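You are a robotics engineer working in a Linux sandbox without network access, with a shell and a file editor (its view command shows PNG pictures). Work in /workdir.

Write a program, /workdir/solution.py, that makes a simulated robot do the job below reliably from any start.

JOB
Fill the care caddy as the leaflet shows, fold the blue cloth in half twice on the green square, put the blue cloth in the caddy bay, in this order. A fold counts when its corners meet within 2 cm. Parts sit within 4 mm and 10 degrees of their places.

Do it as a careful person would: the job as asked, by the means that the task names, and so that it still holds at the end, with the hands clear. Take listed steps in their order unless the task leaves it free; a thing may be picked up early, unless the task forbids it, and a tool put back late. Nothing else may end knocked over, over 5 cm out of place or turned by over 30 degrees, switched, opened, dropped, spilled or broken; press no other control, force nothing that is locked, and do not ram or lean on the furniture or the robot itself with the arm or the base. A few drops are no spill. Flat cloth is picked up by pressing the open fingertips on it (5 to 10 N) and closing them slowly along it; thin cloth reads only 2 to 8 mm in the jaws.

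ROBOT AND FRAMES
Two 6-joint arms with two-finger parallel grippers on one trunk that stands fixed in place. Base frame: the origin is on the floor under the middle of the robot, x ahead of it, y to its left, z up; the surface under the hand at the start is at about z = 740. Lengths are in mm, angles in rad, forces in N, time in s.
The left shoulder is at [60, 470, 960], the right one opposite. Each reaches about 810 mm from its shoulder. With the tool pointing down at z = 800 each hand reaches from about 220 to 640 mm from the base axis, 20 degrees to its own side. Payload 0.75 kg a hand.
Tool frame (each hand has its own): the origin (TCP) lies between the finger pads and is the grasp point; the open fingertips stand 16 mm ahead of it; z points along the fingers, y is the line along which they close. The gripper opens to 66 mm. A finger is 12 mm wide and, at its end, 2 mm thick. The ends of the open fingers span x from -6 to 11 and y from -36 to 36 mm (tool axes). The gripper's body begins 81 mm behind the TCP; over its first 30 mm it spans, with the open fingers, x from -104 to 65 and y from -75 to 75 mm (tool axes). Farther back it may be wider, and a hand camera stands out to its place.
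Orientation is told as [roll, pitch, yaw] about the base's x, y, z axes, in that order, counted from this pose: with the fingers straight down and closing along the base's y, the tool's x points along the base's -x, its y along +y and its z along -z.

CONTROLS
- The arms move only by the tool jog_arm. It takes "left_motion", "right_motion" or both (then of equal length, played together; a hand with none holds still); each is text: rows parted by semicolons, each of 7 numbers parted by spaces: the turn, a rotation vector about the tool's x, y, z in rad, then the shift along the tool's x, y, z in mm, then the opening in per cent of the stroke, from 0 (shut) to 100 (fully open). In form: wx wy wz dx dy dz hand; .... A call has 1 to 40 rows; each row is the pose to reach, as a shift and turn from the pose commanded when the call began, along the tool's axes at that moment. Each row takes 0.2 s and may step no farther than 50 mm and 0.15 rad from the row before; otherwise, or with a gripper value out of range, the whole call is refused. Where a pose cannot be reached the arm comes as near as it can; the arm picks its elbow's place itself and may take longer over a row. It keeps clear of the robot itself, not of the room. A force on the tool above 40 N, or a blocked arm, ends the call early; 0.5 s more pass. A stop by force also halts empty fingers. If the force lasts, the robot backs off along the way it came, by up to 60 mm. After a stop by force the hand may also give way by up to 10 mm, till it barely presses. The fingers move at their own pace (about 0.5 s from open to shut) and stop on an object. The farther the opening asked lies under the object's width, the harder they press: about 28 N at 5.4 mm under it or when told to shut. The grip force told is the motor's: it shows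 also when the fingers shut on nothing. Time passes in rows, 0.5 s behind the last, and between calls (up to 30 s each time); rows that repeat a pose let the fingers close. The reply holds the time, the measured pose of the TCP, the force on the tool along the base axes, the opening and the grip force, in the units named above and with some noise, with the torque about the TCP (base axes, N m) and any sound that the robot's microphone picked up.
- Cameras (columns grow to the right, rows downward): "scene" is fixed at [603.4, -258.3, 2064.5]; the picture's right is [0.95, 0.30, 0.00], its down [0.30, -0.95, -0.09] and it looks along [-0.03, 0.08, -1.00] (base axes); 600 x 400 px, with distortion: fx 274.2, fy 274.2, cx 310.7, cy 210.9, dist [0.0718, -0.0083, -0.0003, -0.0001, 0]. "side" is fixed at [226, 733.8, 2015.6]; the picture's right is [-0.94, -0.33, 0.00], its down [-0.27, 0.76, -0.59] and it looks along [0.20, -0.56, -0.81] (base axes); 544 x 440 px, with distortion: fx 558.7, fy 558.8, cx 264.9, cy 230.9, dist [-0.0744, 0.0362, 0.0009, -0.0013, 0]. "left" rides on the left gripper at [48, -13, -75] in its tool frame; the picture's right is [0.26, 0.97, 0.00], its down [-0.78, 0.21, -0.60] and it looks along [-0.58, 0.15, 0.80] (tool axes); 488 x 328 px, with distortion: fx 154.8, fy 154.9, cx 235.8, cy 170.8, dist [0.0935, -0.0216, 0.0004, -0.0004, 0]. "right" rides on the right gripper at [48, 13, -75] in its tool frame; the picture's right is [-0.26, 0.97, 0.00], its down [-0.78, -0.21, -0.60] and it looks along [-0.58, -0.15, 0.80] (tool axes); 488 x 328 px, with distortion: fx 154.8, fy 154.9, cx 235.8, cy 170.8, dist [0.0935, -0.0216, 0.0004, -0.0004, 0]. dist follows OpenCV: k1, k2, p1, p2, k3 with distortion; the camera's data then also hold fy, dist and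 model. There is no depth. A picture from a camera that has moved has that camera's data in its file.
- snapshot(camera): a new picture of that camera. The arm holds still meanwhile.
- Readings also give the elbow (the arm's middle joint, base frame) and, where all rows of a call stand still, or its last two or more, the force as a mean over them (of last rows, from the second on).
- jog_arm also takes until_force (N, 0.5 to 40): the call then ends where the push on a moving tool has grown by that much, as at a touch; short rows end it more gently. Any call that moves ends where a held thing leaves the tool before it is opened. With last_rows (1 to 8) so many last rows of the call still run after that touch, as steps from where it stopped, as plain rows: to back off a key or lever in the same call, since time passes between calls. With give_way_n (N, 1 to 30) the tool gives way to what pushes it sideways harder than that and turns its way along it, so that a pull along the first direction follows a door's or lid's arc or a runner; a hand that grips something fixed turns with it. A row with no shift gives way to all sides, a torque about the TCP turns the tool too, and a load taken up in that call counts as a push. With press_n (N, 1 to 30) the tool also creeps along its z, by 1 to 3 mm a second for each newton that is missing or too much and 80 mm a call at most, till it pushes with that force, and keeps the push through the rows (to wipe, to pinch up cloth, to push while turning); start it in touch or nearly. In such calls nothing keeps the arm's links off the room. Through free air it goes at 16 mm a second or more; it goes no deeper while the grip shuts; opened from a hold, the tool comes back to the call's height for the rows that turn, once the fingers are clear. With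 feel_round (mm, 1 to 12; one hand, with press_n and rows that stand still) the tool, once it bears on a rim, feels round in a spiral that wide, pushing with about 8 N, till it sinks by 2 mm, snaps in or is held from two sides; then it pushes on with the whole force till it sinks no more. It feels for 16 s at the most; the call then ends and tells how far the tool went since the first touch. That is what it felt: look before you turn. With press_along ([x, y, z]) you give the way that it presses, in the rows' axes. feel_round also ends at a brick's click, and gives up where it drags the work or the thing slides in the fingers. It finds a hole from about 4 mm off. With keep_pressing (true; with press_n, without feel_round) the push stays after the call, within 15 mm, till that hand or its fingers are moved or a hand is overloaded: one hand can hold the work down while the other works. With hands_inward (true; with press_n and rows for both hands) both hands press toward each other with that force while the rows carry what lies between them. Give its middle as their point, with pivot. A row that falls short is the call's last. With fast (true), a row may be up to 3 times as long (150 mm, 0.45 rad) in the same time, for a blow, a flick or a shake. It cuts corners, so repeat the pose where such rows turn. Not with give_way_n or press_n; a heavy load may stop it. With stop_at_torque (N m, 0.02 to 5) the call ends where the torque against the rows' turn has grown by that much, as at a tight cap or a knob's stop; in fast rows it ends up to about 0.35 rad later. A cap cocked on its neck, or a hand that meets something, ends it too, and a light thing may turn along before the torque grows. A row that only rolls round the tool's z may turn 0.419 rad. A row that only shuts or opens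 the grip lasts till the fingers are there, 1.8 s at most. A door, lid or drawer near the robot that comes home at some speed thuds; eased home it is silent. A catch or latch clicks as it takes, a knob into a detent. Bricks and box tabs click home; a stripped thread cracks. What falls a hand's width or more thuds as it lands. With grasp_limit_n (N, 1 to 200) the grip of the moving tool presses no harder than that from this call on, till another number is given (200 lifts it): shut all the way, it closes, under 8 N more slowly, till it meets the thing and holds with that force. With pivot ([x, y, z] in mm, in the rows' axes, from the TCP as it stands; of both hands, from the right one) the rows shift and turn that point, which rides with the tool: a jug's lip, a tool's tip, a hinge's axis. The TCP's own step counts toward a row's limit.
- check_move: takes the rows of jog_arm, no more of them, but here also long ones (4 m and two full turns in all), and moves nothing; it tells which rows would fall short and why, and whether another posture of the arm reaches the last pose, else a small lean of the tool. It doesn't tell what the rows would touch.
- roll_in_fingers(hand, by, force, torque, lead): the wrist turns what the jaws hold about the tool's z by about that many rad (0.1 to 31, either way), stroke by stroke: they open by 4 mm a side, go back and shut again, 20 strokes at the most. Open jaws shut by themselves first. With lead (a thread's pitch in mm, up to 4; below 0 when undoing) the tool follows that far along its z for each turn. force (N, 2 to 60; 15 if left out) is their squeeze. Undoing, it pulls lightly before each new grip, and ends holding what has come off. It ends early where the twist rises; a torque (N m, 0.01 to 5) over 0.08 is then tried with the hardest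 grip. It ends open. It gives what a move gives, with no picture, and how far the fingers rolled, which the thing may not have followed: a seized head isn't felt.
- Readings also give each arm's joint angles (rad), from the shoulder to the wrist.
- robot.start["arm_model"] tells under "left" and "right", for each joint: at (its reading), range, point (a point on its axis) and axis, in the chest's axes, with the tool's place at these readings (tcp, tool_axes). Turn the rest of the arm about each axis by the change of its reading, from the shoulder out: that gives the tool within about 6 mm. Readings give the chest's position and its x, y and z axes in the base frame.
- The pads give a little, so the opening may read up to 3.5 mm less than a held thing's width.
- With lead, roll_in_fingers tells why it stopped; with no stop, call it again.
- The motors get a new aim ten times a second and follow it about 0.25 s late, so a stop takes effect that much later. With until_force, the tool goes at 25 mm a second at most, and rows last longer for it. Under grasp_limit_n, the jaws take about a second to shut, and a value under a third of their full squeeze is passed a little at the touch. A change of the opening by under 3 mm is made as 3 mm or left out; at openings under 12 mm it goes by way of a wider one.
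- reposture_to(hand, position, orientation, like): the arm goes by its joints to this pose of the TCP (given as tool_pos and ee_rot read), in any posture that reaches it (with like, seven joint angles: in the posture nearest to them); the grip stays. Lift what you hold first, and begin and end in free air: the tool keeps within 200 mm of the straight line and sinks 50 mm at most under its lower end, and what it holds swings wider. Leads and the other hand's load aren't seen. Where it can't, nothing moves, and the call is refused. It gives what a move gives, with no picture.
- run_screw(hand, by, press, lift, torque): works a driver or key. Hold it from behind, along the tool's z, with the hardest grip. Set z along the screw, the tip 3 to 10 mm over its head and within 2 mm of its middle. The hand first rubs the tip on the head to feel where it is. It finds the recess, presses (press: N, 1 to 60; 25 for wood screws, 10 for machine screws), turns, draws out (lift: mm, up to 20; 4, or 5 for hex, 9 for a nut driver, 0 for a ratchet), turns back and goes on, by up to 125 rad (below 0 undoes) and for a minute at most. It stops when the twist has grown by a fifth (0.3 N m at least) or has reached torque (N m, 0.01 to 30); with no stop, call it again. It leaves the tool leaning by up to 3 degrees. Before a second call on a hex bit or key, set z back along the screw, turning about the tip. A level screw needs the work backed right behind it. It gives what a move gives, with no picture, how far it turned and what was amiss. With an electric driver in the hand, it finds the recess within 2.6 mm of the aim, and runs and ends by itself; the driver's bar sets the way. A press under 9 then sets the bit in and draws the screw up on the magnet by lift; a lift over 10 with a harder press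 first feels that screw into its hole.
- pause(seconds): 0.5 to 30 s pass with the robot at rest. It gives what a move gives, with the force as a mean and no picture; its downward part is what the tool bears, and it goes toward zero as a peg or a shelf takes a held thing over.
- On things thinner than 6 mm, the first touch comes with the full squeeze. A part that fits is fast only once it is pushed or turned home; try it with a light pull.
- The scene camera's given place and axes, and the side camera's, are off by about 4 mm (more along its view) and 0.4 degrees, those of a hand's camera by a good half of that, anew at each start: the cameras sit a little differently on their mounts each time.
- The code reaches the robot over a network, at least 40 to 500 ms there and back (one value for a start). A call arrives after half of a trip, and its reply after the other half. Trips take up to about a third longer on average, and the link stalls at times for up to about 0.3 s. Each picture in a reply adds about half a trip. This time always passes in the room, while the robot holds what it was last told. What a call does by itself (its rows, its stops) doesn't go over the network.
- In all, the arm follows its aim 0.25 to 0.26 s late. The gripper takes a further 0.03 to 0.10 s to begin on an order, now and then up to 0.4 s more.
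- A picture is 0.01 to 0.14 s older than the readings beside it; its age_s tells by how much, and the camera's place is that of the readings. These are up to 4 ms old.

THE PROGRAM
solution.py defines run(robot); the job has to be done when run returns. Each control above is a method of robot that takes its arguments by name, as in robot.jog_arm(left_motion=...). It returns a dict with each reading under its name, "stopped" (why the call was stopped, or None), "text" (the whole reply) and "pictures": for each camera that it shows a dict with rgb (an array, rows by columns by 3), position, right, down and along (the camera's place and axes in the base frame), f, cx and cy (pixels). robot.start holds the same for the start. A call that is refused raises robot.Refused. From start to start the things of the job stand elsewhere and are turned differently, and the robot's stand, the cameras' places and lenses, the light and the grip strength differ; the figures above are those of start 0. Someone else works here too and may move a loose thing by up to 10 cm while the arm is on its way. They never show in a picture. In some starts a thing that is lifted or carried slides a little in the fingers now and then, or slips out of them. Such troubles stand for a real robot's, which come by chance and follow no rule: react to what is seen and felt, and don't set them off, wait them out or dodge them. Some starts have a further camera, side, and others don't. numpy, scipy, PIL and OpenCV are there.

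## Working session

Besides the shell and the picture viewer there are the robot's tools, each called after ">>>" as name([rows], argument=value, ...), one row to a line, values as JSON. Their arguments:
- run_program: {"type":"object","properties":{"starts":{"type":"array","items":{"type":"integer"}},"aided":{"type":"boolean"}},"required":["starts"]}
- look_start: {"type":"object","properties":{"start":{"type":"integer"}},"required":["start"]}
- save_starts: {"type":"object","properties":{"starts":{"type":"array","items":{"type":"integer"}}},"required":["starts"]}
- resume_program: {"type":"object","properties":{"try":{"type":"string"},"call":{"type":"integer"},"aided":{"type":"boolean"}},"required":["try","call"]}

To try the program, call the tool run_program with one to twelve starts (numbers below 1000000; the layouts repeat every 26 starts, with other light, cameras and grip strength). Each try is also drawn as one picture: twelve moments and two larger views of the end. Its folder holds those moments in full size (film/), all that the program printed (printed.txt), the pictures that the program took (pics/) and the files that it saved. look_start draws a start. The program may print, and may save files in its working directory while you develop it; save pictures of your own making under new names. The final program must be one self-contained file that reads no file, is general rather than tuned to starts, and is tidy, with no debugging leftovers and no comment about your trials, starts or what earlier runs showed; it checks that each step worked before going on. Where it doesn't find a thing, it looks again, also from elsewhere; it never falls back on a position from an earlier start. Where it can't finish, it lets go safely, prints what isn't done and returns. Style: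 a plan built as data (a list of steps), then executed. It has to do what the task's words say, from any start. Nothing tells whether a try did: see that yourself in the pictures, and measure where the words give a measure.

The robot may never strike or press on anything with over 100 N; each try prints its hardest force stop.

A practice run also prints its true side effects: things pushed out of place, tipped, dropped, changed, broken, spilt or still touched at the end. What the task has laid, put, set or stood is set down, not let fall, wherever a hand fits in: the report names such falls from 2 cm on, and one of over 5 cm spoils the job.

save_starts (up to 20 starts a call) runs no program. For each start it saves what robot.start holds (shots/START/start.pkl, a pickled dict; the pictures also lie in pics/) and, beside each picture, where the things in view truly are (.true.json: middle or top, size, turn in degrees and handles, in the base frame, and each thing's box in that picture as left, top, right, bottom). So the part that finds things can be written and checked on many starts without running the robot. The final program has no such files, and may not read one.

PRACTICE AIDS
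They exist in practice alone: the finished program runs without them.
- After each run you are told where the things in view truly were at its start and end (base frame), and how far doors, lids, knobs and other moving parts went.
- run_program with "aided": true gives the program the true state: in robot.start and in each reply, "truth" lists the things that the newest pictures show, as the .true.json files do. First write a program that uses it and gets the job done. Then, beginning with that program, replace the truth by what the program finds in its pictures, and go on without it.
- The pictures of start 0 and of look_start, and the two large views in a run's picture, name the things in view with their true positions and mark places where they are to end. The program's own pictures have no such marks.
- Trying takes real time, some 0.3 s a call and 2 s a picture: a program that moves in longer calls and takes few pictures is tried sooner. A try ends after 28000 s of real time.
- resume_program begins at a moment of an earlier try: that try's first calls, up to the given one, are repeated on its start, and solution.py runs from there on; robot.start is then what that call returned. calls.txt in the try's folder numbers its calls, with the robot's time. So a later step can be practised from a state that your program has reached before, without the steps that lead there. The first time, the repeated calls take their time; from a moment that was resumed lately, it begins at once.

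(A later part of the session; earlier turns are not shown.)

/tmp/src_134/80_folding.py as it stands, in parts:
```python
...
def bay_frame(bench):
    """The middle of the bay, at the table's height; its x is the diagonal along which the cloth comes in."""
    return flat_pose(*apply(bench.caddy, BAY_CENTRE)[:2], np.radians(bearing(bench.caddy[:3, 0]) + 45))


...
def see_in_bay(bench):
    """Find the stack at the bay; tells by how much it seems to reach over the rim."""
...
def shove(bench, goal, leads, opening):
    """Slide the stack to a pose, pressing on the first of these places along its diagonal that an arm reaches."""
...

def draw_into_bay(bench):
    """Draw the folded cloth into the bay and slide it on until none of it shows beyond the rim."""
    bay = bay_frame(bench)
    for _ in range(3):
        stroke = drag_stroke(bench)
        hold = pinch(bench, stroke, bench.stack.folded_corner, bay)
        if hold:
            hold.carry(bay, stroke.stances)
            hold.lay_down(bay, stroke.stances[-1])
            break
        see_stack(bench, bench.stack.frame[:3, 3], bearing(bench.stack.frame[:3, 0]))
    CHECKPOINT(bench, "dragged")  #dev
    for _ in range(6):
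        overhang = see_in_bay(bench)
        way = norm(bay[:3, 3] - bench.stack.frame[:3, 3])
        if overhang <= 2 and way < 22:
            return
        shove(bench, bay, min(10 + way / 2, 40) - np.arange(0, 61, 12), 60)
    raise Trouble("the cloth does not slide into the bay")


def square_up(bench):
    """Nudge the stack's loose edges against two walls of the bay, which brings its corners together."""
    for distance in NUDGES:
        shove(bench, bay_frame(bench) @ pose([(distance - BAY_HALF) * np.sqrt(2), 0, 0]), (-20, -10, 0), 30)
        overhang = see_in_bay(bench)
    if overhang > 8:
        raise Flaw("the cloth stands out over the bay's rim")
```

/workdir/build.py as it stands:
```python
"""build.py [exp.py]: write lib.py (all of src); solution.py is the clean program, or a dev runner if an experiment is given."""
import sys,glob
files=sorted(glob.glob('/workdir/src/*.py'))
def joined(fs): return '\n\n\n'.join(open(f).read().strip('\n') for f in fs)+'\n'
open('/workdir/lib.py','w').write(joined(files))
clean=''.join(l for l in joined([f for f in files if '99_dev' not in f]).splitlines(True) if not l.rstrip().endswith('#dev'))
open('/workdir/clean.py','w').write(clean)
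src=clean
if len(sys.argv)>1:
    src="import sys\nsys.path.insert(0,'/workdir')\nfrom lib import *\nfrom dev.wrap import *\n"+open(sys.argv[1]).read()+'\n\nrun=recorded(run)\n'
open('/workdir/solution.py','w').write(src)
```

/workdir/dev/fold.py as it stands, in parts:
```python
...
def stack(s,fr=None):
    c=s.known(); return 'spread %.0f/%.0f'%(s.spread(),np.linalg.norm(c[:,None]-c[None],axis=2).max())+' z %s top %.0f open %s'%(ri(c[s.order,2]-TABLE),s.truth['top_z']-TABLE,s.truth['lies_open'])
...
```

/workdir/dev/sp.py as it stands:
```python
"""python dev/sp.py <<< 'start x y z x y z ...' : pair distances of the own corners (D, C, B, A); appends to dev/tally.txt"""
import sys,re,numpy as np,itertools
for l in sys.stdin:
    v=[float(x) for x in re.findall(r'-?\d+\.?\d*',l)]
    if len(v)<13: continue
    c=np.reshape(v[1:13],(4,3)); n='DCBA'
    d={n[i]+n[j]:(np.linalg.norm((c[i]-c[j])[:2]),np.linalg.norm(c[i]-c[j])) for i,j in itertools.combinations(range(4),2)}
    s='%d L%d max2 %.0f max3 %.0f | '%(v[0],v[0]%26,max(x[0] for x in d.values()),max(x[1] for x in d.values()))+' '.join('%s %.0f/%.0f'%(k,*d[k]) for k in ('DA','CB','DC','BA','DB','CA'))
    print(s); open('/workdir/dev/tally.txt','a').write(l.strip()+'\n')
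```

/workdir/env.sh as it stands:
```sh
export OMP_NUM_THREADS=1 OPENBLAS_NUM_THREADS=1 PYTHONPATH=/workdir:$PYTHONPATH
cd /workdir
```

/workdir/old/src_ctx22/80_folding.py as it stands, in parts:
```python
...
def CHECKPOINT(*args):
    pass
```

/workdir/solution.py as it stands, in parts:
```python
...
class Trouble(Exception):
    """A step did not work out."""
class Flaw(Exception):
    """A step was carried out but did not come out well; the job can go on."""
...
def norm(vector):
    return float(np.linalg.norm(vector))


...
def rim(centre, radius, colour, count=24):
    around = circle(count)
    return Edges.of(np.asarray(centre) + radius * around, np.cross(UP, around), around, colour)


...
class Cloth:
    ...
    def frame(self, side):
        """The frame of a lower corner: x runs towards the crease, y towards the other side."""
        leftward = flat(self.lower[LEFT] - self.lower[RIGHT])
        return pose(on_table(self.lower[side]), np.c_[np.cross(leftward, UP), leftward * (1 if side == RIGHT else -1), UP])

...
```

View /workdir/v/a.png

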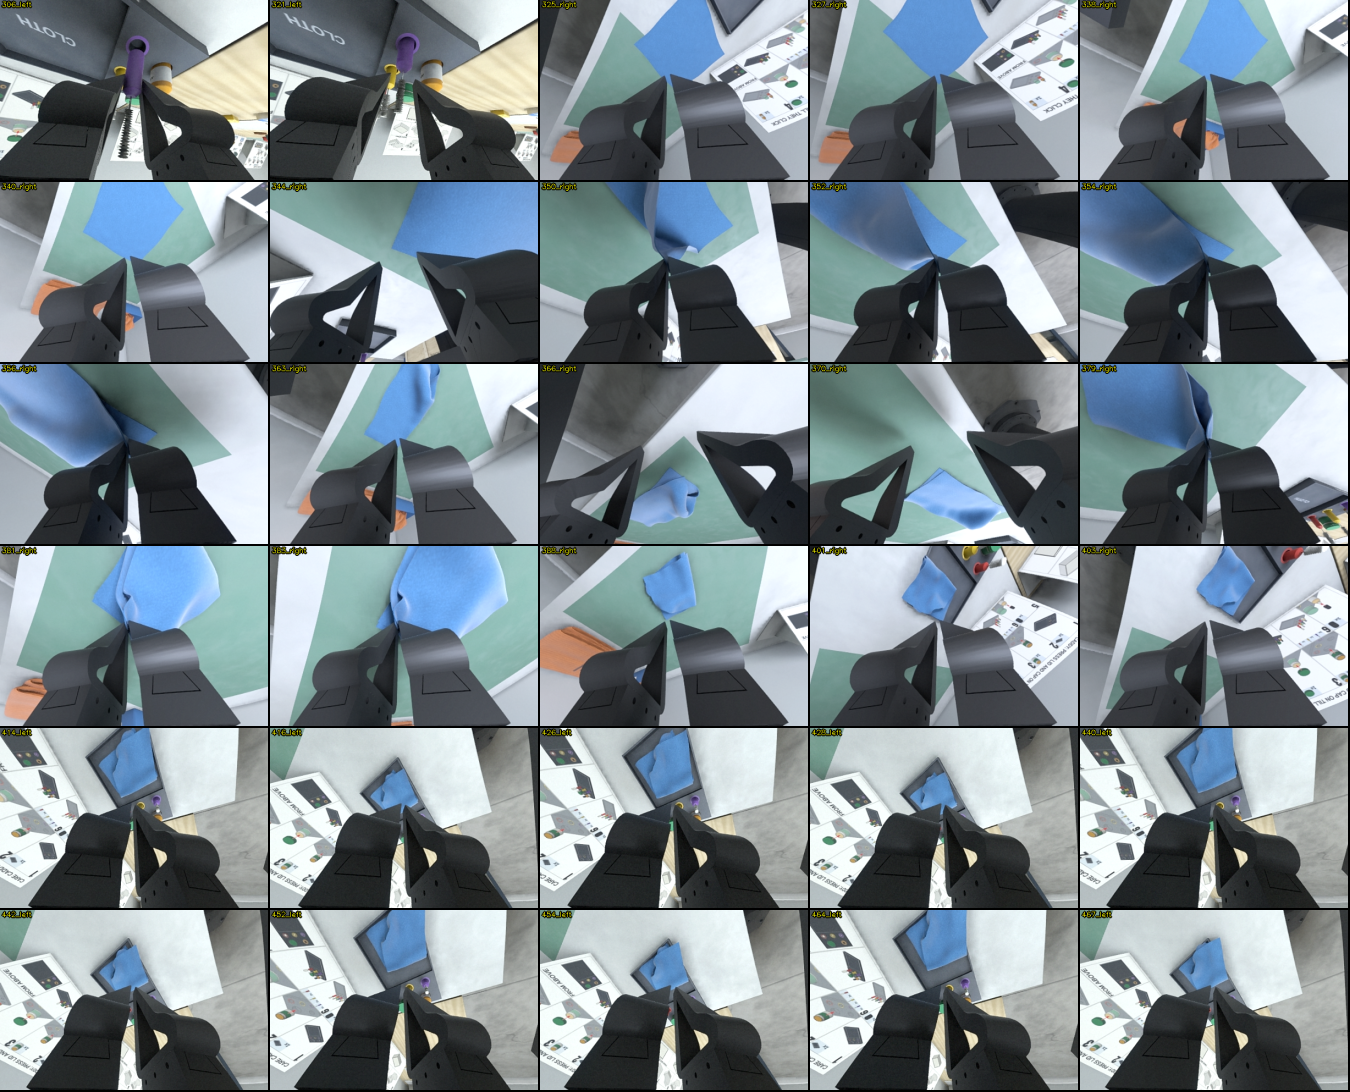

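```bash
cd /workdir && . ./env.sh && for f in runs/129_*/full.txt; do echo "$(basename $(dirname $f)) $(grep -E '^   stack \[.*\] \[.*\] \[' $f | sed 's/.*\[\([^]]*\)\]$/\1/' | awk '{printf "%.0f ", $2-90}')"; done; python - <<'EOF'
from dev.sub import *
sub('src/80_folding.py','''def draw_into_bay(bench):
    """Draw the folded cloth into the bay and slide it on until none of it shows beyond the rim."""
''','''def centre_in_bay(bench):
    """Slide the stack towards the bay's middle until none of it shows beyond the rim."""
    bay = bay_frame(bench)
    for _ in range(6):
        overhang = see_in_bay(bench)
        way = norm(bay[:3, 3] - bench.stack.frame[:3, 3])
        if overhang <= 2 and way < 22:
            return
        shove(bench, bay, min(10 + way / 2, 40) - np.arange(0, 61, 12), 60)
    raise Trouble("the cloth does not slide into the bay")


def draw_into_bay(bench):
    """Draw the folded cloth over the bay's wall by its folded corner."""
''')
sub('src/80_folding.py','''    CHECKPOINT(bench, "dragged")  #dev
    for _ in range(6):
        overhang = see_in_bay(bench)
        way = norm(bay[:3, 3] - bench.stack.frame[:3, 3])
        if overhang <= 2 and way < 22:
            return
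        shove(bench, bay, min(10 + way / 2, 40) - np.arange(0, 61, 12), 60)
    raise Trouble("the cloth does not slide into the bay")
''','''    CHECKPOINT(bench, "dragged")  #dev
    centre_in_bay(bench)
''')
sub('src/80_folding.py','''    """Nudge the stack's loose edges against two walls of the bay, which brings its corners together."""
''','''    """Nudge the stack's loose edges against two walls of the bay, which brings its corners together.

    If a layer rides up over the rim, the stack is slid back instead.
    """
''')
sub('src/80_folding.py','''        overhang = see_in_bay(bench)
    if overhang > 8:
        raise Flaw("the cloth stands out over the bay's rim")
''','''        if see_in_bay(bench) > 8:
            return centre_in_bay(bench)
''')
EOF
python build.py && python -c "import solution" && tail -125 solution.py | head -45; awk 'length>125{print FNR": "length}' solution.py; md5sum solution.py; cp solution.py /tmp/final_b.py
```

```text
129_start1513 
129_start1515 
129_start1516 
129_start1532 
129_start1539 
129_start1541 
129_start1542 
129_start1558 
129_start1565 
129_start1567 


def centre_in_bay(bench):
    """Slide the stack towards the bay's middle until none of it shows beyond the rim."""
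    bay = bay_frame(bench)
    for _ in range(6):
        overhang = see_in_bay(bench)
        way = norm(bay[:3, 3] - bench.stack.frame[:3, 3])
        if overhang <= 2 and way < 22:
            return
        shove(bench, bay, min(10 + way / 2, 40) - np.arange(0, 61, 12), 60)
    raise Trouble("the cloth does not slide into the bay")


def draw_into_bay(bench):
    """Draw the folded cloth over the bay's wall by its folded corner."""
    bay = bay_frame(bench)
    for _ in range(3):
        stroke = drag_stroke(bench)
        hold = pinch(bench, stroke, bench.stack.folded_corner, bay)
        if hold:
            hold.carry(bay, stroke.stances)
            hold.lay_down(bay, stroke.stances[-1])
            break
        see_stack(bench, bench.stack.frame[:3, 3], bearing(bench.stack.frame[:3, 0]))
    centre_in_bay(bench)


def square_up(bench):
    """Nudge the stack's loose edges against two walls of the bay, which brings its corners together.

    If a layer rides up over the rim, the stack is slid back instead.
    """
    for distance in NUDGES:
        shove(bench, bay_frame(bench) @ pose([(distance - BAY_HALF) * np.sqrt(2), 0, 0]), (-20, -10, 0), 30)
        if see_in_bay(bench) > 8:
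            return centre_in_bay(bench)


# ---------------------------------------------------------------- the plan

def uncover(bench, goal):
    """Slide the cloth off what it may hide, once nothing stands on it or in its way."""
    for _ in range(8):
        see_open_cloth(bench)
1bb21d44e47beea06d5e8f0fbeb1e665  solution.py
```

```bash
cd /workdir && for f in runs/129_*/full.txt runs/131_start16{14,17,19,20,45}/full.txt runs/132_start{1669,1697,1721,1723}/full.txt; do echo "$(basename $(dirname $f)) $(grep -E '^ +stack \[' $f | grep -E '\] *$' | sed 's/.*\[ *\([^]]*\)\] *$/\1/' | awk '{printf "%.0f ", $2-90}')"; done; grep -E '^ +stack' runs/129_start1513/full.txt | tail -3
```

```text
129_start1513 38 -0 
129_start1515 42 0 
129_start1516 69 23 2 
129_start1532 6 2 0 
129_start1539 14 0 
129_start1541 56 2 2 -4 
129_start1542 53 0 
129_start1558 6 -8 
129_start1565 16 -4 
129_start1567 42 -2 
131_start1614 28 -8 6 8 8 8 
131_start1617 10 -4 2 4 4 4 
131_start1619 48 0 2 4 4 6 
131_start1620 51 1 1 3 3 3 
131_start1645 50 -4 2 4 4 4 
132_start1669 14 -8 4 8 14 16 
132_start1697 52 -6 2 6 6 6 
132_start1721 14 2 0 6 10 10 14 
132_start1723 38 0 4 8 8 10 
   stack [ 390.7 -541.1] 38 [150.8 161. ] 0.90
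   stack [41.  33.2  0. ] -10 [162.8 148.3] [130. 128. 126.]
   stack [6. 2. 0.] 0 [156. 168.] [90.  89.9 88. ]
```

```bash
cd /workdir && . ./env.sh && sed -i 's/if see_in_bay(bench) > 8:/if see_in_bay(bench) > 14:/' src/80_folding.py && python build.py && python -c "import solution" && grep -c "> 14:" solution.py && cp solution.py /tmp/final_b.py && md5sum solution.py
```

```text
1
49c7d821289fc0d776543652580b31e7  solution.py
```

>>> run_program(starts=[2122,2104,2105,2106,2107,2108,2109,2110,2111,2112,2113,2114], aided=false)

```text
start 2122: the program ran to its end; ended at 1019 s after 525 calls; force stops 0; side effects: none; picture: runs/135_start2122/film.png
truly, at the start (base frame, mm): grease tub middle [307.0, 170.0, 764.0], turned -95.0 degrees; oil bottle middle [326.0, 60.0, 785.0], turned 105.0 degrees; red nozzle brush middle [300.0, -132.0, 750.0], turned -97.0 degrees; yellow nozzle brush middle [315.0, -161.0, 793.0], turned -89.0 degrees; purple nozzle brush middle [373.0, -90.0, 795.0], turned -91.0 degrees; grease tub lid middle [373.0, 167.0, 746.0], turned -103.0 degrees; oil bottle cap middle [386.0, -11.0, 749.0], turned -147.0 degrees; blue cloth middle [500.0, -215.0, 741.0], its own corners [[366.0, -60.0, 741.0], [344.0, -338.0, 741.0], [626.0, -365.0, 741.0], [646.0, -85.0, 743.0]], 100% lying open; green square top [577.0, -565.0, 740.0], turned 90.0 degrees; caddy bay top [512.0, 50.0, 744.0], turned 90.0 degrees; care caddy middle [512.0, 105.0, 750.0], turned -90.0 degrees
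truly, at the end (base frame, mm): grease tub middle [562.0, 221.0, 768.0], turned -95.0 degrees; oil bottle middle [472.0, 221.0, 789.0], turned 117.0 degrees; red nozzle brush middle [576.0, 164.0, 797.0], turned 86.0 degrees; yellow nozzle brush middle [517.0, 165.0, 797.0], turned -160.0 degrees; purple nozzle brush middle [457.0, 165.0, 797.0], turned -43.0 degrees; grease tub lid middle [562.0, 221.0, 791.0], turned -126.0 degrees; oil bottle cap middle [472.0, 221.0, 827.0], turned -140.0 degrees; blue cloth middle [485.0, 23.0, 750.0], its own corners [[425.0, -31.0, 745.0], [430.0, -42.0, 745.0], [432.0, -42.0, 747.0], [428.0, -42.0, 749.0]], 26% lying open; green square top [577.0, -565.0, 740.0], turned 90.0 degrees; caddy bay top [516.0, 48.0, 744.0], turned 90.0 degrees; seal tin middle [472.0, 668.0, 750.0], turned -78.0 degrees; fuse carton middle [562.0, 663.0, 750.0], turned -96.0 degrees; filter cartridge middle [652.0, 668.0, 750.0], turned -90.0 degrees
truly, parts that move: white spares box right front ear turns from 90 (shut) to 0 (open) degrees: -0 at the start, -0 to -0 on the way, -0 at the end
the red lies the other way round
the red lies the other way round
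All steps are done.

start 2104: the program ran to its end; ended at 795 s after 474 calls; force stops 0; side effects: none; picture: runs/135_start2104/film.png
truly, at the start (base frame, mm): grease tub middle [373.0, 199.0, 764.0], turned 75.0 degrees; oil bottle middle [365.0, 24.0, 785.0], turned -178.0 degrees; red nozzle brush middle [331.0, -69.0, 793.0], turned -57.0 degrees; yellow nozzle brush middle [345.0, -159.0, 793.0], turned -97.0 degrees; purple nozzle brush middle [284.0, -88.0, 793.0], turned -58.0 degrees; grease tub lid middle [318.0, 100.0, 746.0], turned 104.0 degrees; oil bottle cap middle [329.0, -208.0, 749.0], turned 140.0 degrees; blue cloth middle [506.0, -219.0, 741.0], its own corners [[357.0, -76.0, 741.0], [363.0, -357.0, 741.0], [646.0, -356.0, 741.0], [641.0, -76.0, 743.0]], 100% lying open; green square top [577.0, -565.0, 740.0], turned 90.0 degrees; caddy bay top [512.0, 50.0, 744.0], turned 90.0 degrees; care caddy middle [512.0, 105.0, 750.0], turned -90.0 degrees
truly, at the end (base frame, mm): grease tub middle [559.0, 222.0, 768.0], turned 52.0 degrees; oil bottle middle [470.0, 221.0, 789.0], turned -154.0 degrees; red nozzle brush middle [574.0, 165.0, 797.0], turned 1.0 degrees; yellow nozzle brush middle [513.0, 165.0, 797.0], turned -98.0 degrees; purple nozzle brush middle [455.0, 166.0, 797.0], turned 25.0 degrees; grease tub lid middle [559.0, 222.0, 791.0], turned 105.0 degrees; oil bottle cap middle [470.0, 221.0, 827.0], turned -165.0 degrees; blue cloth middle [487.0, 25.0, 749.0], its own corners [[424.0, -26.0, 750.0], [424.0, -41.0, 745.0], [433.0, -41.0, 747.0], [434.0, -33.0, 759.0]], 27% lying open; green square top [577.0, -565.0, 740.0], turned 90.0 degrees; caddy bay top [514.0, 49.0, 744.0], turned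 90.0 degrees; seal tin middle [472.0, 668.0, 750.0], turned -78.0 degrees; fuse carton middle [562.0, 663.0, 750.0], turned -96.0 degrees; filter cartridge middle [652.0, 668.0, 750.0], turned -90.0 degrees; care caddy middle [514.0, 104.0, 750.0], turned -90.0 degrees
truly, parts that move: white spares box right front ear turns from 90 (shut) to 0 (open) degrees: -0 at the start, -0 to -0 on the way, -0 at the end
All steps are done.

start 2105: the program ran to its end; ended at 952 s after 559 calls; force stops 0; side effects: none; picture: runs/135_start2105/film.png
truly, at the start (base frame, mm): grease tub middle [328.0, 246.0, 764.0], turned -91.0 degrees; oil bottle middle [310.0, -186.0, 785.0], turned 60.0 degrees; red nozzle brush middle [297.0, -56.0, 793.0], turned -69.0 degrees; yellow nozzle brush middle [370.0, -108.0, 793.0], turned -96.0 degrees; purple nozzle brush middle [376.0, -60.0, 793.0], turned -78.0 degrees; grease tub lid middle [364.0, 62.0, 746.0], turned -152.0 degrees; blue cloth middle [492.0, -232.0, 741.0], its own corners [[414.0, -48.0, 744.0], [310.0, -310.0, 741.0], [574.0, -410.0, 741.0], [668.0, -145.0, 743.0]], 100% lying open; green square top [577.0, -565.0, 740.0], turned 90.0 degrees; caddy bay top [512.0, 50.0, 744.0], turned 90.0 degrees; care caddy middle [512.0, 105.0, 750.0], turned -90.0 degrees
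truly, at the end (base frame, mm): grease tub middle [558.0, 222.0, 768.0], turned -106.0 degrees; oil bottle middle [469.0, 222.0, 789.0], turned 96.0 degrees; red nozzle brush middle [574.0, 166.0, 797.0], turned -36.0 degrees; yellow nozzle brush middle [515.0, 166.0, 797.0], turned -95.0 degrees; purple nozzle brush middle [454.0, 166.0, 797.0], turned -30.0 degrees; grease tub lid middle [558.0, 222.0, 791.0], turned 172.0 degrees; oil bottle cap middle [469.0, 222.0, 827.0], turned -155.0 degrees; blue cloth middle [486.0, 23.0, 750.0], its own corners [[425.0, -33.0, 766.0], [430.0, -41.0, 745.0], [432.0, -41.0, 747.0], [429.0, -36.0, 768.0]], 26% lying open; green square top [577.0, -565.0, 740.0], turned 90.0 degrees; caddy bay top [513.0, 50.0, 744.0], turned 90.0 degrees; seal tin middle [472.0, 667.0, 750.0], turned -78.0 degrees; fuse carton middle [562.0, 663.0, 750.0], turned -96.0 degrees; white spares box right front ear middle [480.0, 770.0, 741.0], turned to -0.0 degrees (shut 90.0, open 0.0); care caddy middle [513.0, 105.0, 750.0], turned -90.0 degrees
truly, parts that move: white spares box right front ear turns from 90 (shut) to 0 (open) degrees: -0 at the start, -0 to -0 on the way, -0 at the end
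looking again, since the tub is not where it was
looking again, since the fingers did not close on the yellow
All steps are done.

start 2106: the program ran to its end; ended at 811 s after 450 calls; force stops 0; side effects: none; picture: runs/135_start2106/film.png
truly, at the start (base frame, mm): grease tub middle [353.0, 278.0, 764.0], turned -93.0 degrees; oil bottle middle [391.0, -51.0, 786.0], turned -162.0 degrees; red nozzle brush middle [297.0, -61.0, 793.0], turned -71.0 degrees; yellow nozzle brush middle [362.0, -158.0, 795.0], turned -90.0 degrees; purple nozzle brush middle [375.0, 31.0, 793.0], turned -76.0 degrees; grease tub lid middle [324.0, 187.0, 746.0], turned 103.0 degrees; oil bottle cap middle [316.0, -163.0, 749.0], turned -60.0 degrees; blue cloth middle [496.0, -157.0, 741.0], its own corners [[338.0, -28.0, 741.0], [365.0, -307.0, 741.0], [647.0, -282.0, 741.0], [617.0, -3.0, 743.0]], 100% lying open; green square top [577.0, -515.0, 740.0], turned 90.0 degrees; caddy bay top [512.0, 100.0, 744.0], turned 90.0 degrees; care caddy middle [512.0, 155.0, 750.0], turned -90.0 degrees
truly, at the end (base frame, mm): grease tub middle [556.0, 272.0, 768.0], turned -93.0 degrees; oil bottle middle [468.0, 272.0, 789.0], turned -139.0 degrees; red nozzle brush middle [573.0, 216.0, 797.0], turned -73.0 degrees; yellow nozzle brush middle [513.0, 216.0, 797.0], turned 75.0 degrees; purple nozzle brush middle [453.0, 216.0, 797.0], turned -101.0 degrees; grease tub lid middle [556.0, 272.0, 791.0], turned 115.0 degrees; oil bottle cap middle [468.0, 272.0, 827.0], turned -52.0 degrees; blue cloth middle [488.0, 72.0, 750.0], its own corners [[432.0, 10.0, 765.0], [428.0, 16.0, 745.0], [427.0, 10.0, 745.0], [422.0, 18.0, 761.0]], 26% lying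 open; green square top [577.0, -515.0, 740.0], turned 90.0 degrees; caddy bay top [512.0, 100.0, 744.0], turned 90.0 degrees; seal tin middle [472.0, 717.0, 750.0], turned -78.0 degrees; care caddy middle [512.0, 155.0, 750.0], turned -90.0 degrees; fuse carton middle [562.0, 713.0, 750.0], turned -96.0 degrees
All steps are done.

start 2107: the program ran to its end; ended at 1090 s after 527 calls; force stops 1, the hardest at 40 N; side effects: none; picture: runs/135_start2107/film.png
truly, at the start (base frame, mm): grease tub middle [318.0, 280.0, 764.0], turned 23.0 degrees; oil bottle middle [314.0, 113.0, 785.0], turned -151.0 degrees; red nozzle brush middle [277.0, -146.0, 793.0], turned -61.0 degrees; yellow nozzle brush middle [325.0, -76.0, 793.0], turned -124.0 degrees; purple nozzle brush middle [327.0, 33.0, 793.0], turned -76.0 degrees; grease tub lid middle [275.0, 195.0, 746.0], turned 81.0 degrees; oil bottle cap middle [294.0, -17.0, 749.0], turned 88.0 degrees; blue cloth middle [452.0, -188.0, 741.0], its own corners [[265.0, -106.0, 741.0], [363.0, -365.0, 741.0], [630.0, -271.0, 741.0], [529.0, -8.0, 743.0]], 100% lying open; green square top [527.0, -515.0, 740.0], turned 90.0 degrees; caddy bay top [462.0, 100.0, 744.0], turned 90.0 degrees; care caddy middle [462.0, 155.0, 750.0], turned -90.0 degrees
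truly, at the end (base frame, mm): grease tub middle [507.0, 271.0, 768.0], turned 11.0 degrees; oil bottle middle [417.0, 271.0, 789.0], turned -150.0 degrees; red nozzle brush middle [522.0, 216.0, 797.0], turned 94.0 degrees; yellow nozzle brush middle [462.0, 216.0, 797.0], turned -76.0 degrees; purple nozzle brush middle [401.0, 216.0, 797.0], turned -145.0 degrees; grease tub lid middle [507.0, 271.0, 791.0], turned 53.0 degrees; oil bottle cap middle [417.0, 271.0, 827.0], turned -109.0 degrees; blue cloth middle [435.0, 71.0, 751.0], its own corners [[379.0, 10.0, 760.0], [380.0, 11.0, 745.0], [382.0, 10.0, 746.0], [376.0, 12.0, 757.0]], 25% lying open; green square top [527.0, -515.0, 740.0], turned 90.0 degrees; caddy bay top [462.0, 100.0, 744.0], turned 90.0 degrees; fuse carton middle [512.0, 713.0, 750.0], turned -96.0 degrees; care caddy middle [462.0, 155.0, 750.0], turned -90.0 degrees; filter cartridge middle [602.0, 718.0, 750.0], turned -90.0 degrees
truly, parts that move: white spares box right front ear turns from 90 (shut) to 0 (open) degrees: -0 at the start, -0 to -0 on the way, -0 at the end
looking again, since the lid is not where it was
looking again, since the fingers did not close on the cap
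All steps are done.

start 2108: the program ran to its end; ended at 771 s after 404 calls; force stops 0; side effects: none; picture: runs/135_start2108/film.png
truly, at the start (base frame, mm): grease tub middle [373.0, 237.0, 764.0], turned 151.0 degrees; oil bottle middle [304.0, 67.0, 785.0], turned 139.0 degrees; red nozzle brush middle [290.0, -78.0, 793.0], turned -102.0 degrees; yellow nozzle brush middle [313.0, -134.0, 793.0], turned -98.0 degrees; purple nozzle brush middle [417.0, -84.0, 795.0], turned -79.0 degrees; grease tub lid middle [318.0, 148.0, 746.0], turned -174.0 degrees; oil bottle cap middle [352.0, 51.0, 749.0], turned -167.0 degrees; blue cloth middle [545.0, -183.0, 741.0], its own corners [[396.0, -41.0, 741.0], [403.0, -319.0, 741.0], [685.0, -320.0, 741.0], [678.0, -39.0, 743.0]], 100% lying open; green square top [577.0, -565.0, 740.0], turned 90.0 degrees; caddy bay top [512.0, 50.0, 744.0], turned 90.0 degrees; care caddy middle [512.0, 105.0, 750.0], turned -90.0 degrees
truly, at the end (base frame, mm): grease tub middle [560.0, 219.0, 768.0], turned 141.0 degrees; oil bottle middle [470.0, 218.0, 789.0], turned 150.0 degrees; red nozzle brush middle [575.0, 165.0, 797.0], turned -54.0 degrees; yellow nozzle brush middle [516.0, 163.0, 797.0], turned -14.0 degrees; purple nozzle brush middle [456.0, 162.0, 797.0], turned 5.0 degrees; grease tub lid middle [560.0, 219.0, 791.0], turned -137.0 degrees; oil bottle cap middle [470.0, 218.0, 827.0], turned 70.0 degrees; blue cloth middle [494.0, 20.0, 749.0], its own corners [[429.0, -41.0, 760.0], [429.0, -45.0, 745.0], [444.0, -45.0, 746.0], [443.0, -44.0, 760.0]], 27% lying open; green square top [577.0, -565.0, 740.0], turned 90.0 degrees; caddy bay top [518.0, 47.0, 744.0],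 turned 91.0 degrees; seal tin middle [472.0, 668.0, 750.0], turned -78.0 degrees; fuse carton middle [562.0, 663.0, 750.0], turned -96.0 degrees; white spares box right front ear middle [479.0, 771.0, 741.0], turned to -0.0 degrees (shut 90.0, open 0.0); care caddy middle [517.0, 102.0, 750.0], turned -89.0 degrees; filter cartridge middle [652.0, 668.0, 750.0], turned -90.0 degrees
truly, parts that move: white spares box right front ear turns from 90 (shut) to 0 (open) degrees: -0 at the start, -0 to -0 on the way, -0 at the end
All steps are done.

start 2109: the program ran to its end; ended at 971 s after 578 calls; force stops 0; side effects: none; picture: runs/135_start2109/film.png
truly, at the start (base frame, mm): grease tub middle [311.0, 142.0, 764.0], turned -124.0 degrees; oil bottle middle [391.0, -232.0, 785.0], turned 50.0 degrees; red nozzle brush middle [348.0, -130.0, 793.0], turned -111.0 degrees; yellow nozzle brush middle [337.0, -313.0, 793.0], turned -102.0 degrees; purple nozzle brush middle [382.0, -90.0, 793.0], turned -91.0 degrees; grease tub lid middle [307.0, 19.0, 746.0], turned 144.0 degrees; blue cloth middle [551.0, -256.0, 745.0], its own corners [[380.0, -168.0, 741.0], [443.0, -418.0, 741.0], [718.0, -354.0, 741.0], [635.0, -87.0, 744.0]], 99% lying open; green square top [577.0, -665.0, 740.0], turned 90.0 degrees; caddy bay top [512.0, -50.0, 744.0], turned 90.0 degrees; care caddy middle [512.0, 5.0, 750.0], turned -90.0 degrees
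truly, at the end (base frame, mm): grease tub middle [558.0, 121.0, 768.0], turned 109.0 degrees; oil bottle middle [468.0, 122.0, 789.0], turned 109.0 degrees; red nozzle brush middle [573.0, 65.0, 797.0], turned -136.0 degrees; yellow nozzle brush middle [512.0, 66.0, 797.0], turned -30.0 degrees; purple nozzle brush middle [454.0, 66.0, 797.0], turned -54.0 degrees; grease tub lid middle [558.0, 121.0, 791.0], turned 168.0 degrees; oil bottle cap middle [468.0, 122.0, 827.0], turned -132.0 degrees; blue cloth middle [484.0, -77.0, 751.0], its own corners [[431.0, -134.0, 750.0], [423.0, -128.0, 745.0], [423.0, -134.0, 746.0], [431.0, -127.0, 763.0]], 25% lying open; green square top [577.0, -665.0, 740.0], turned 90.0 degrees; caddy bay top [513.0, -51.0, 744.0], turned 90.0 degrees; seal tin middle [472.0, 567.0, 750.0], turned -78.0 degrees; fuse carton middle [562.0, 563.0, 750.0], turned -96.0 degrees
truly, parts that move: white spares box right front ear turns from 90 (shut) to 0 (open) degrees: -0 at the start, -0 to -0 on the way, -0 at the end; white spares box right side turns from 90 (shut) to 0 (open) degrees: -0 at the start, -0 to -0 on the way, -0 at the end; white spares box inner wall turns from 90 (shut) to 0 (open) degrees: -0 at the start, -0 to -0 on the way, -0 at the end; white spares box wall top turns from 90 (shut) to 0 (open) degrees: -0 at the start, -0 to -0 on the way, -0 at the end; white spares box front wall turns from 90 (shut) to 0 (open) degrees: -0 at the start, -0 to -0 on the way, -0 at the end
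looking again, since the tub is not where it was
going on, although the corners do not meet
Not done: fold the cloth in half on the green square

start 2110: the program ran to its end; ended at 879 s after 513 calls; force stops 0; side effects: none; picture: runs/135_start2110/film.png
truly, at the start (base frame, mm): grease tub middle [367.0, 28.0, 764.0], turned -104.0 degrees; oil bottle middle [392.0, -140.0, 786.0], turned 179.0 degrees; red nozzle brush middle [344.0, -177.0, 793.0], turned -105.0 degrees; yellow nozzle brush middle [366.0, -239.0, 750.0], turned -28.0 degrees; purple nozzle brush middle [425.0, -86.0, 793.0], turned -86.0 degrees; grease tub lid middle [307.0, 176.0, 746.0], turned 113.0 degrees; oil bottle cap middle [300.0, -16.0, 749.0], turned 131.0 degrees; blue cloth middle [523.0, -220.0, 741.0], its own corners [[343.0, -123.0, 741.0], [422.0, -391.0, 741.0], [694.0, -316.0, 741.0], [613.0, -47.0, 743.0]], 100% lying open; green square top [577.0, -565.0, 740.0], turned 90.0 degrees; caddy bay top [512.0, 50.0, 744.0], turned 90.0 degrees; care caddy middle [512.0, 105.0, 750.0], turned -90.0 degrees
truly, at the end (base frame, mm): grease tub middle [560.0, 220.0, 768.0], turned -127.0 degrees; oil bottle middle [470.0, 221.0, 789.0], turned 60.0 degrees; red nozzle brush middle [575.0, 164.0, 797.0], turned -8.0 degrees; yellow nozzle brush middle [515.0, 165.0, 797.0], turned 63.0 degrees; purple nozzle brush middle [455.0, 165.0, 797.0], turned -3.0 degrees; grease tub lid middle [560.0, 220.0, 791.0], turned 125.0 degrees; oil bottle cap middle [470.0, 221.0, 827.0], turned -132.0 degrees; blue cloth middle [490.0, 22.0, 749.0], its own corners [[424.0, -41.0, 755.0], [424.0, -41.0, 745.0], [446.0, -41.0, 746.0], [436.0, -41.0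, 757.0]], 27% lying open; green square top [577.0, -565.0, 740.0], turned 90.0 degrees; caddy bay top [514.0, 49.0, 744.0], turned 90.0 degrees; seal tin middle [472.0, 667.0, 750.0], turned -78.0 degrees; fuse carton middle [562.0, 663.0, 750.0], turned -96.0 degrees; white spares box right front ear middle [480.0, 770.0, 741.0], turned to -0.0 degrees (shut 90.0, open 0.0); filter cartridge middle [652.0, 668.0, 750.0], turned -90.0 degrees; care caddy middle [514.0, 104.0, 750.0], turned -90.0 degrees
truly, parts that move: white spares box right front ear turns from 90 (shut) to 0 (open) degrees: -0 at the start, -0 to -0 on the way, -0 at the end
the yellow lies the other way round
looking again, since the yellow brush does not seem to sit still in the fingers
going on, although the corners do not meet
Not done: fold the cloth in half on the green square

start 2111: the program ran to its end; ended at 893 s after 506 calls; force stops 0; side effects: none; picture: runs/135_start2111/film.png
truly, at the start (base frame, mm): grease tub middle [310.0, 216.0, 764.0], turned 100.0 degrees; oil bottle middle [394.0, -87.0, 785.0], turned 147.0 degrees; red nozzle brush middle [308.0, -87.0, 793.0], turned -75.0 degrees; yellow nozzle brush middle [391.0, -194.0, 793.0], turned -64.0 degrees; purple nozzle brush middle [361.0, 33.0, 793.0], turned -57.0 degrees; grease tub lid middle [294.0, 75.0, 746.0], turned 90.0 degrees; oil bottle cap middle [338.0, -228.0, 749.0], turned 133.0 degrees; blue cloth middle [576.0, -182.0, 741.0], its own corners [[425.0, -46.0, 751.0], [438.0, -324.0, 741.0], [720.0, -314.0, 741.0], [704.0, -33.0, 743.0]], 100% lying open; green square top [577.0, -565.0, 740.0], turned 90.0 degrees; caddy bay top [512.0, 50.0, 744.0], turned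 90.0 degrees; care caddy middle [512.0, 105.0, 750.0], turned -90.0 degrees
truly, at the end (base frame, mm): grease tub middle [558.0, 223.0, 768.0], turned 79.0 degrees; oil bottle middle [469.0, 223.0, 789.0], turned -179.0 degrees; red nozzle brush middle [573.0, 166.0, 797.0], turned -51.0 degrees; yellow nozzle brush middle [514.0, 167.0, 797.0], turned -4.0 degrees; purple nozzle brush middle [454.0, 167.0, 797.0], turned -94.0 degrees; grease tub lid middle [558.0, 223.0, 791.0], turned 138.0 degrees; oil bottle cap middle [469.0, 223.0, 827.0], turned 48.0 degrees; blue cloth middle [484.0, 25.0, 751.0], its own corners [[424.0, -21.0, 778.0], [441.0, -40.0, 745.0], [441.0, -40.0, 747.0], [429.0, -40.0, 745.0]], 27% lying open; green square top [577.0, -565.0, 740.0], turned 90.0 degrees; caddy bay top [512.0, 50.0, 744.0], turned 90.0 degrees; seal tin middle [472.0, 667.0, 750.0], turned -78.0 degrees; fuse carton middle [562.0, 663.0, 750.0], turned -96.0 degrees; white spares box right front ear middle [480.0, 770.0, 741.0], turned to -0.0 degrees (shut 90.0, open 0.0); filter cartridge middle [652.0, 668.0, 750.0], turned -90.0 degrees; care caddy middle [512.0, 105.0, 750.0], turned -90.0 degrees
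truly, parts that move: white spares box right front ear turns from 90 (shut) to 0 (open) degrees: -0 at the start, -0 to -0 on the way, -0 at the end
looking again, since the tub is not where it was
All steps are done.

start 2112: the program ran to its end; ended at 969 s after 513 calls; force stops 0; side effects: none; picture: runs/135_start2112/film.png
truly, at the start (base frame, mm): grease tub middle [408.0, 188.0, 764.0], turned 80.0 degrees; oil bottle middle [362.0, -4.0, 785.0], turned -60.0 degrees; red nozzle brush middle [419.0, -105.0, 793.0], turned -71.0 degrees; yellow nozzle brush middle [472.0, -296.0, 794.0], turned -117.0 degrees; purple nozzle brush middle [435.0, -13.0, 793.0], turned -76.0 degrees; grease tub lid middle [394.0, 106.0, 746.0], turned 2.0 degrees; oil bottle cap middle [393.0, -175.0, 749.0], turned 119.0 degrees; blue cloth middle [567.0, -298.0, 741.0], its own corners [[461.0, -121.0, 741.0], [394.0, -394.0, 741.0], [667.0, -466.0, 741.0], [733.0, -193.0, 743.0]], 100% lying open; green square top [627.0, -615.0, 740.0], turned 90.0 degrees; caddy bay top [562.0, 0.0, 744.0], turned 90.0 degrees; care caddy middle [562.0, 55.0, 750.0], turned -90.0 degrees
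truly, at the end (base frame, mm): grease tub middle [609.0, 171.0, 768.0], turned -64.0 degrees; oil bottle middle [520.0, 172.0, 789.0], turned -62.0 degrees; red nozzle brush middle [625.0, 115.0, 797.0], turned -144.0 degrees; yellow nozzle brush middle [565.0, 116.0, 797.0], turned -82.0 degrees; purple nozzle brush middle [504.0, 115.0, 797.0], turned -41.0 degrees; grease tub lid middle [609.0, 171.0, 791.0], turned 24.0 degrees; oil bottle cap middle [520.0, 172.0, 827.0], turned -132.0 degrees; blue cloth middle [536.0, -27.0, 749.0], its own corners [[473.0, -74.0, 745.0], [475.0, -91.0, 745.0], [482.0, -91.0, 747.0], [482.0, -84.0, 758.0]], 26% lying open; green square top [627.0, -615.0, 740.0], turned 90.0 degrees; caddy bay top [563.0, -1.0, 744.0], turned 90.0 degrees; seal tin middle [522.0, 617.0, 750.0], turned -78.0 degrees; fuse carton middle [612.0, 613.0, 750.0], turned -96.0 degrees; white spares box right front ear middle [530.0, 720.0, 741.0], turned to -0.0 degrees (shut 90.0, open 0.0)
truly, parts that move: white spares box right front ear turns from 90 (shut) to 0 (open) degrees: -0 at the start, -0 to -0 on the way, -0 at the end
looking again, since the tub is not where it was
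All steps are done.

start 2113: the program ran to its end; ended at 1083 s after 542 calls; force stops 0; side effects: none; picture: runs/135_start2113/film.png
truly, at the start (base frame, mm): grease tub middle [356.0, 228.0, 764.0], turned 39.0 degrees; oil bottle middle [407.0, 60.0, 785.0], turned 23.0 degrees; red nozzle brush middle [392.0, -102.0, 793.0], turned -92.0 degrees; yellow nozzle brush middle [427.0, -226.0, 793.0], turned -94.0 degrees; purple nozzle brush middle [388.0, -36.0, 793.0], turned -79.0 degrees; grease tub lid middle [385.0, 130.0, 746.0], turned -162.0 degrees; oil bottle cap middle [409.0, -152.0, 749.0], turned 113.0 degrees; blue cloth middle [618.0, -195.0, 741.0], its own corners [[468.0, -53.0, 741.0], [476.0, -334.0, 741.0], [759.0, -332.0, 741.0], [752.0, -51.0, 743.0]], 100% lying open; green square top [627.0, -565.0, 740.0], turned 90.0 degrees; caddy bay top [562.0, 50.0, 744.0], turned 90.0 degrees; care caddy middle [562.0, 105.0, 750.0], turned -90.0 degrees
truly, at the end (base frame, mm): grease tub middle [609.0, 222.0, 768.0], turned 63.0 degrees; oil bottle middle [511.0, 203.0, 776.0], turned -5.0 degrees; red nozzle brush middle [355.0, 193.0, 793.0], turned 16.0 degrees; yellow nozzle brush middle [427.0, -226.0, 793.0], turned -94.0 degrees; purple nozzle brush middle [388.0, -36.0, 793.0], turned -79.0 degrees; grease tub lid middle [609.0, 222.0, 791.0], turned -138.0 degrees; oil bottle cap middle [551.0, 229.0, 769.0], turned 74.0 degrees; blue cloth middle [618.0, -195.0, 741.0], its own corners [[468.0, -53.0, 741.0], [476.0, -334.0, 741.0], [759.0, -332.0, 741.0], [752.0, -51.0, 743.0]], 100% lying open; green square top [627.0, -565.0, 740.0], turned 90.0 degrees; caddy bay top [562.0, 50.0, 744.0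], turned 90.0 degrees; seal tin middle [522.0, 667.0, 750.0], turned -78.0 degrees; fuse carton middle [612.0, 663.0, 750.0], turned -96.0 degrees
truly, parts that move: white spares box right front ear turns from 90 (shut) to 0 (open) degrees: -0 at the start, -0 to -0 on the way, -0 at the end
looking again, since the cap does not show in its place
looking again, since the cap is not to be seen
looking again, since the cap is not to be seen
looking again, since the cap is not to be seen
looking again, since the cap is not to be seen
looking again, since the cap is not to be seen
looking again, since the cap is not to be seen
looking again, since the cap is not to be seen
looking again, since the cap is not to be seen
looking again, since the cap is not to be seen
stopping, since the cap could not be brought to its place
Not done: press the cap on the bottle; put the red brush in the red ring; put the yellow brush in the yellow ring; put the purple brush in the purple ring; fold the cloth in half on the green square; fold the cloth in half again; put the cloth in the bay; square up the cloth in the bay

start 2114: the program ran to its end; ended at 921 s after 415 calls; force stops 0; side effects: none; picture: runs/135_start2114/film.png
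truly, at the start (base frame, mm): grease tub middle [379.0, 282.0, 764.0], turned 115.0 degrees; oil bottle middle [372.0, -158.0, 785.0], turned 141.0 degrees; red nozzle brush middle [346.0, 0.0, 793.0], turned -84.0 degrees; yellow nozzle brush middle [412.0, -78.0, 793.0], turned -108.0 degrees; purple nozzle brush middle [459.0, -55.0, 793.0], turned -61.0 degrees; grease tub lid middle [375.0, 120.0, 746.0], turned 73.0 degrees; oil bottle cap middle [383.0, 200.0, 749.0], turned 123.0 degrees; blue cloth middle [621.0, -150.0, 741.0], its own corners [[481.0, 1.0, 741.0], [470.0, -280.0, 741.0], [753.0, -296.0, 741.0], [764.0, -15.0, 743.0]], 100% lying open; green square top [627.0, -515.0, 740.0], turned 90.0 degrees; caddy bay top [562.0, 100.0, 744.0], turned 90.0 degrees; care caddy middle [562.0, 155.0, 750.0], turned -90.0 degrees
truly, at the end (base frame, mm): grease tub middle [613.0, 270.0, 768.0], turned 126.0 degrees; oil bottle middle [524.0, 270.0, 789.0], turned 92.0 degrees; red nozzle brush middle [629.0, 213.0, 797.0], turned -85.0 degrees; yellow nozzle brush middle [568.0, 213.0, 797.0], turned -62.0 degrees; purple nozzle brush middle [509.0, 214.0, 797.0], turned 21.0 degrees; grease tub lid middle [613.0, 270.0, 791.0], turned 110.0 degrees; oil bottle cap middle [524.0, 270.0, 827.0], turned -142.0 degrees; blue cloth middle [541.0, 71.0, 749.0], its own corners [[477.0, 19.0, 747.0], [477.0, 7.0, 745.0], [488.0, 7.0, 747.0], [481.0, 8.0, 756.0]], 27% lying open; green square top [627.0, -515.0, 740.0], turned 90.0 degrees; caddy bay top [568.0, 97.0, 744.0], turned 90.0 degrees; seal tin middle [522.0, 717.0, 750.0], turned -78.0 degrees; care caddy middle [568.0, 152.0, 750.0], turned -90.0 degrees; fuse carton middle [612.0, 713.0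, 750.0], turned -96.0 degrees
All steps are done.
```

```bash
cd /workdir && . ./env.sh && python dev/sp.py <<'EOF'
2122 425 -31 745 430 -42 745 432 -42 747 428 -42 749
2104 424 -26 750 424 -41 745 433 -41 747 434 -33 759
2105 425 -33 766 430 -41 745 432 -41 747 429 -36 768
2106 432 10 765 428 16 745 427 10 745 422 18 761
2107 379 10 760 380 11 745 382 10 746 376 12 757
2108 429 -41 760 429 -45 745 444 -45 746 443 -44 760
2109 431 -134 750 423 -128 745 423 -134 746 431 -127 763
2110 424 -41 755 424 -41 745 446 -41 746 436 -41 757
2111 424 -21 778 441 -40 745 441 -40 747 429 -40 745
2112 473 -74 745 475 -91 745 482 -91 747 482 -84 758
2114 477 19 747 477 7 745 488 7 747 481 8 756
EOF
ls runs/135_start2113/pics | grep png | tr '\n' ' ' | cut -c1-1500; python -m dev.seq 135_start2113 150 300 5 v/a.png .62
```

```text
2122 L16 max2 13 max3 13 | DA 11/12 CB 2/3 DC 12/12 BA 4/4 DB 13/13 CA 2/4
2104 L24 max2 17 max3 19 | DA 12/15 CB 9/9 DC 15/16 BA 8/14 DB 17/18 CA 13/19
2105 L25 max2 11 max3 24 | DA 5/5 CB 2/3 DC 9/23 BA 6/22 DB 11/22 CA 5/24
2106 L0 max2 13 max3 21 | DA 13/13 CB 6/6 DC 7/21 BA 9/19 DB 5/21 CA 6/17
2107 L1 max2 6 max3 15 | DA 4/5 CB 2/2 DC 1/15 BA 6/13 DB 3/14 CA 4/13
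2108 L2 max2 16 max3 21 | DA 14/14 CB 15/15 DC 4/16 BA 1/14 DB 16/21 CA 14/21
2109 L3 max2 11 max3 20 | DA 7/15 CB 6/6 DC 10/11 BA 11/20 DB 8/9 CA 8/20
2110 L4 max2 22 max3 24 | DA 12/12 CB 22/22 DC 0/10 BA 10/15 DB 22/24 CA 12/17
2111 L5 max2 25 max3 42 | DA 20/38 CB 0/2 DC 25/42 BA 12/12 DB 25/40 CA 12/12
2112 L6 max2 19 max3 19 | DA 13/19 CB 7/7 DC 17/17 BA 7/13 DB 19/19 CA 10/16
2114 L8 max2 16 max3 16 | DA 12/15 CB 11/11 DC 12/12 BA 7/11 DB 16/16 CA 4/12
000_left.png 000_right.png 000_scene.png 000_side.png 004_left.png 006_left.png 010_left.png 012_left.png 015_left.png 017_left.png 020_left.png 025_right.png 027_right.png 030_right.png 032_right.png 036_right.png 039_right.png 041_right.png 044_right.png 046_right.png 049_right.png 054_right.png 056_right.png 060_left.png 062_left.png 064_left.png 068_right.png 072_right.png 078_left.png 080_left.png 088_left.png 101_left.png 106_left.png 108_left.png 118_left.png 134_left.png 138_left.png 141_left.png 152_left.png 166_left.png 170_left.png 173_left.png 185_left.png 195_left.png 201_right.png 203_right.png 211_right.png 218_right.png 224_left.png 226_left.png 234_left.png 240_left.png 260_left.png 281_left.png 304_left.png 307_left.png 310_right.png 312_right.png 316_left.png 318_left.png 320_left.png 322_left.png 324_left.png 327_right.png 330_right.png 332_right.png 334_right.png 337_left.png 339_left.png 343_right.png 345_right.png 348_left.png 350_left.png 352_left.png 354_left.png 356_left.png 360_right.png 362_right.png 364_right.png 366_right.png 369_left.png 371_left.png 375_right.png 377_right.png 380_left.png 382_left.png 384_left.png 386_left.png 388_left.png 392_right.png 394_right.png 396_right.png 398_right.png 401_left.png 403_left.png 407_right.png 409_right.png 412_left.png 414_left.png 416_left.png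 418_left.png 420_left.png 424_right.png 426_right.png 428_right.png 430_right.png 433_left.png 435_left.png 438_right.png 441_right.png 444_left.png 446_left.pn
```

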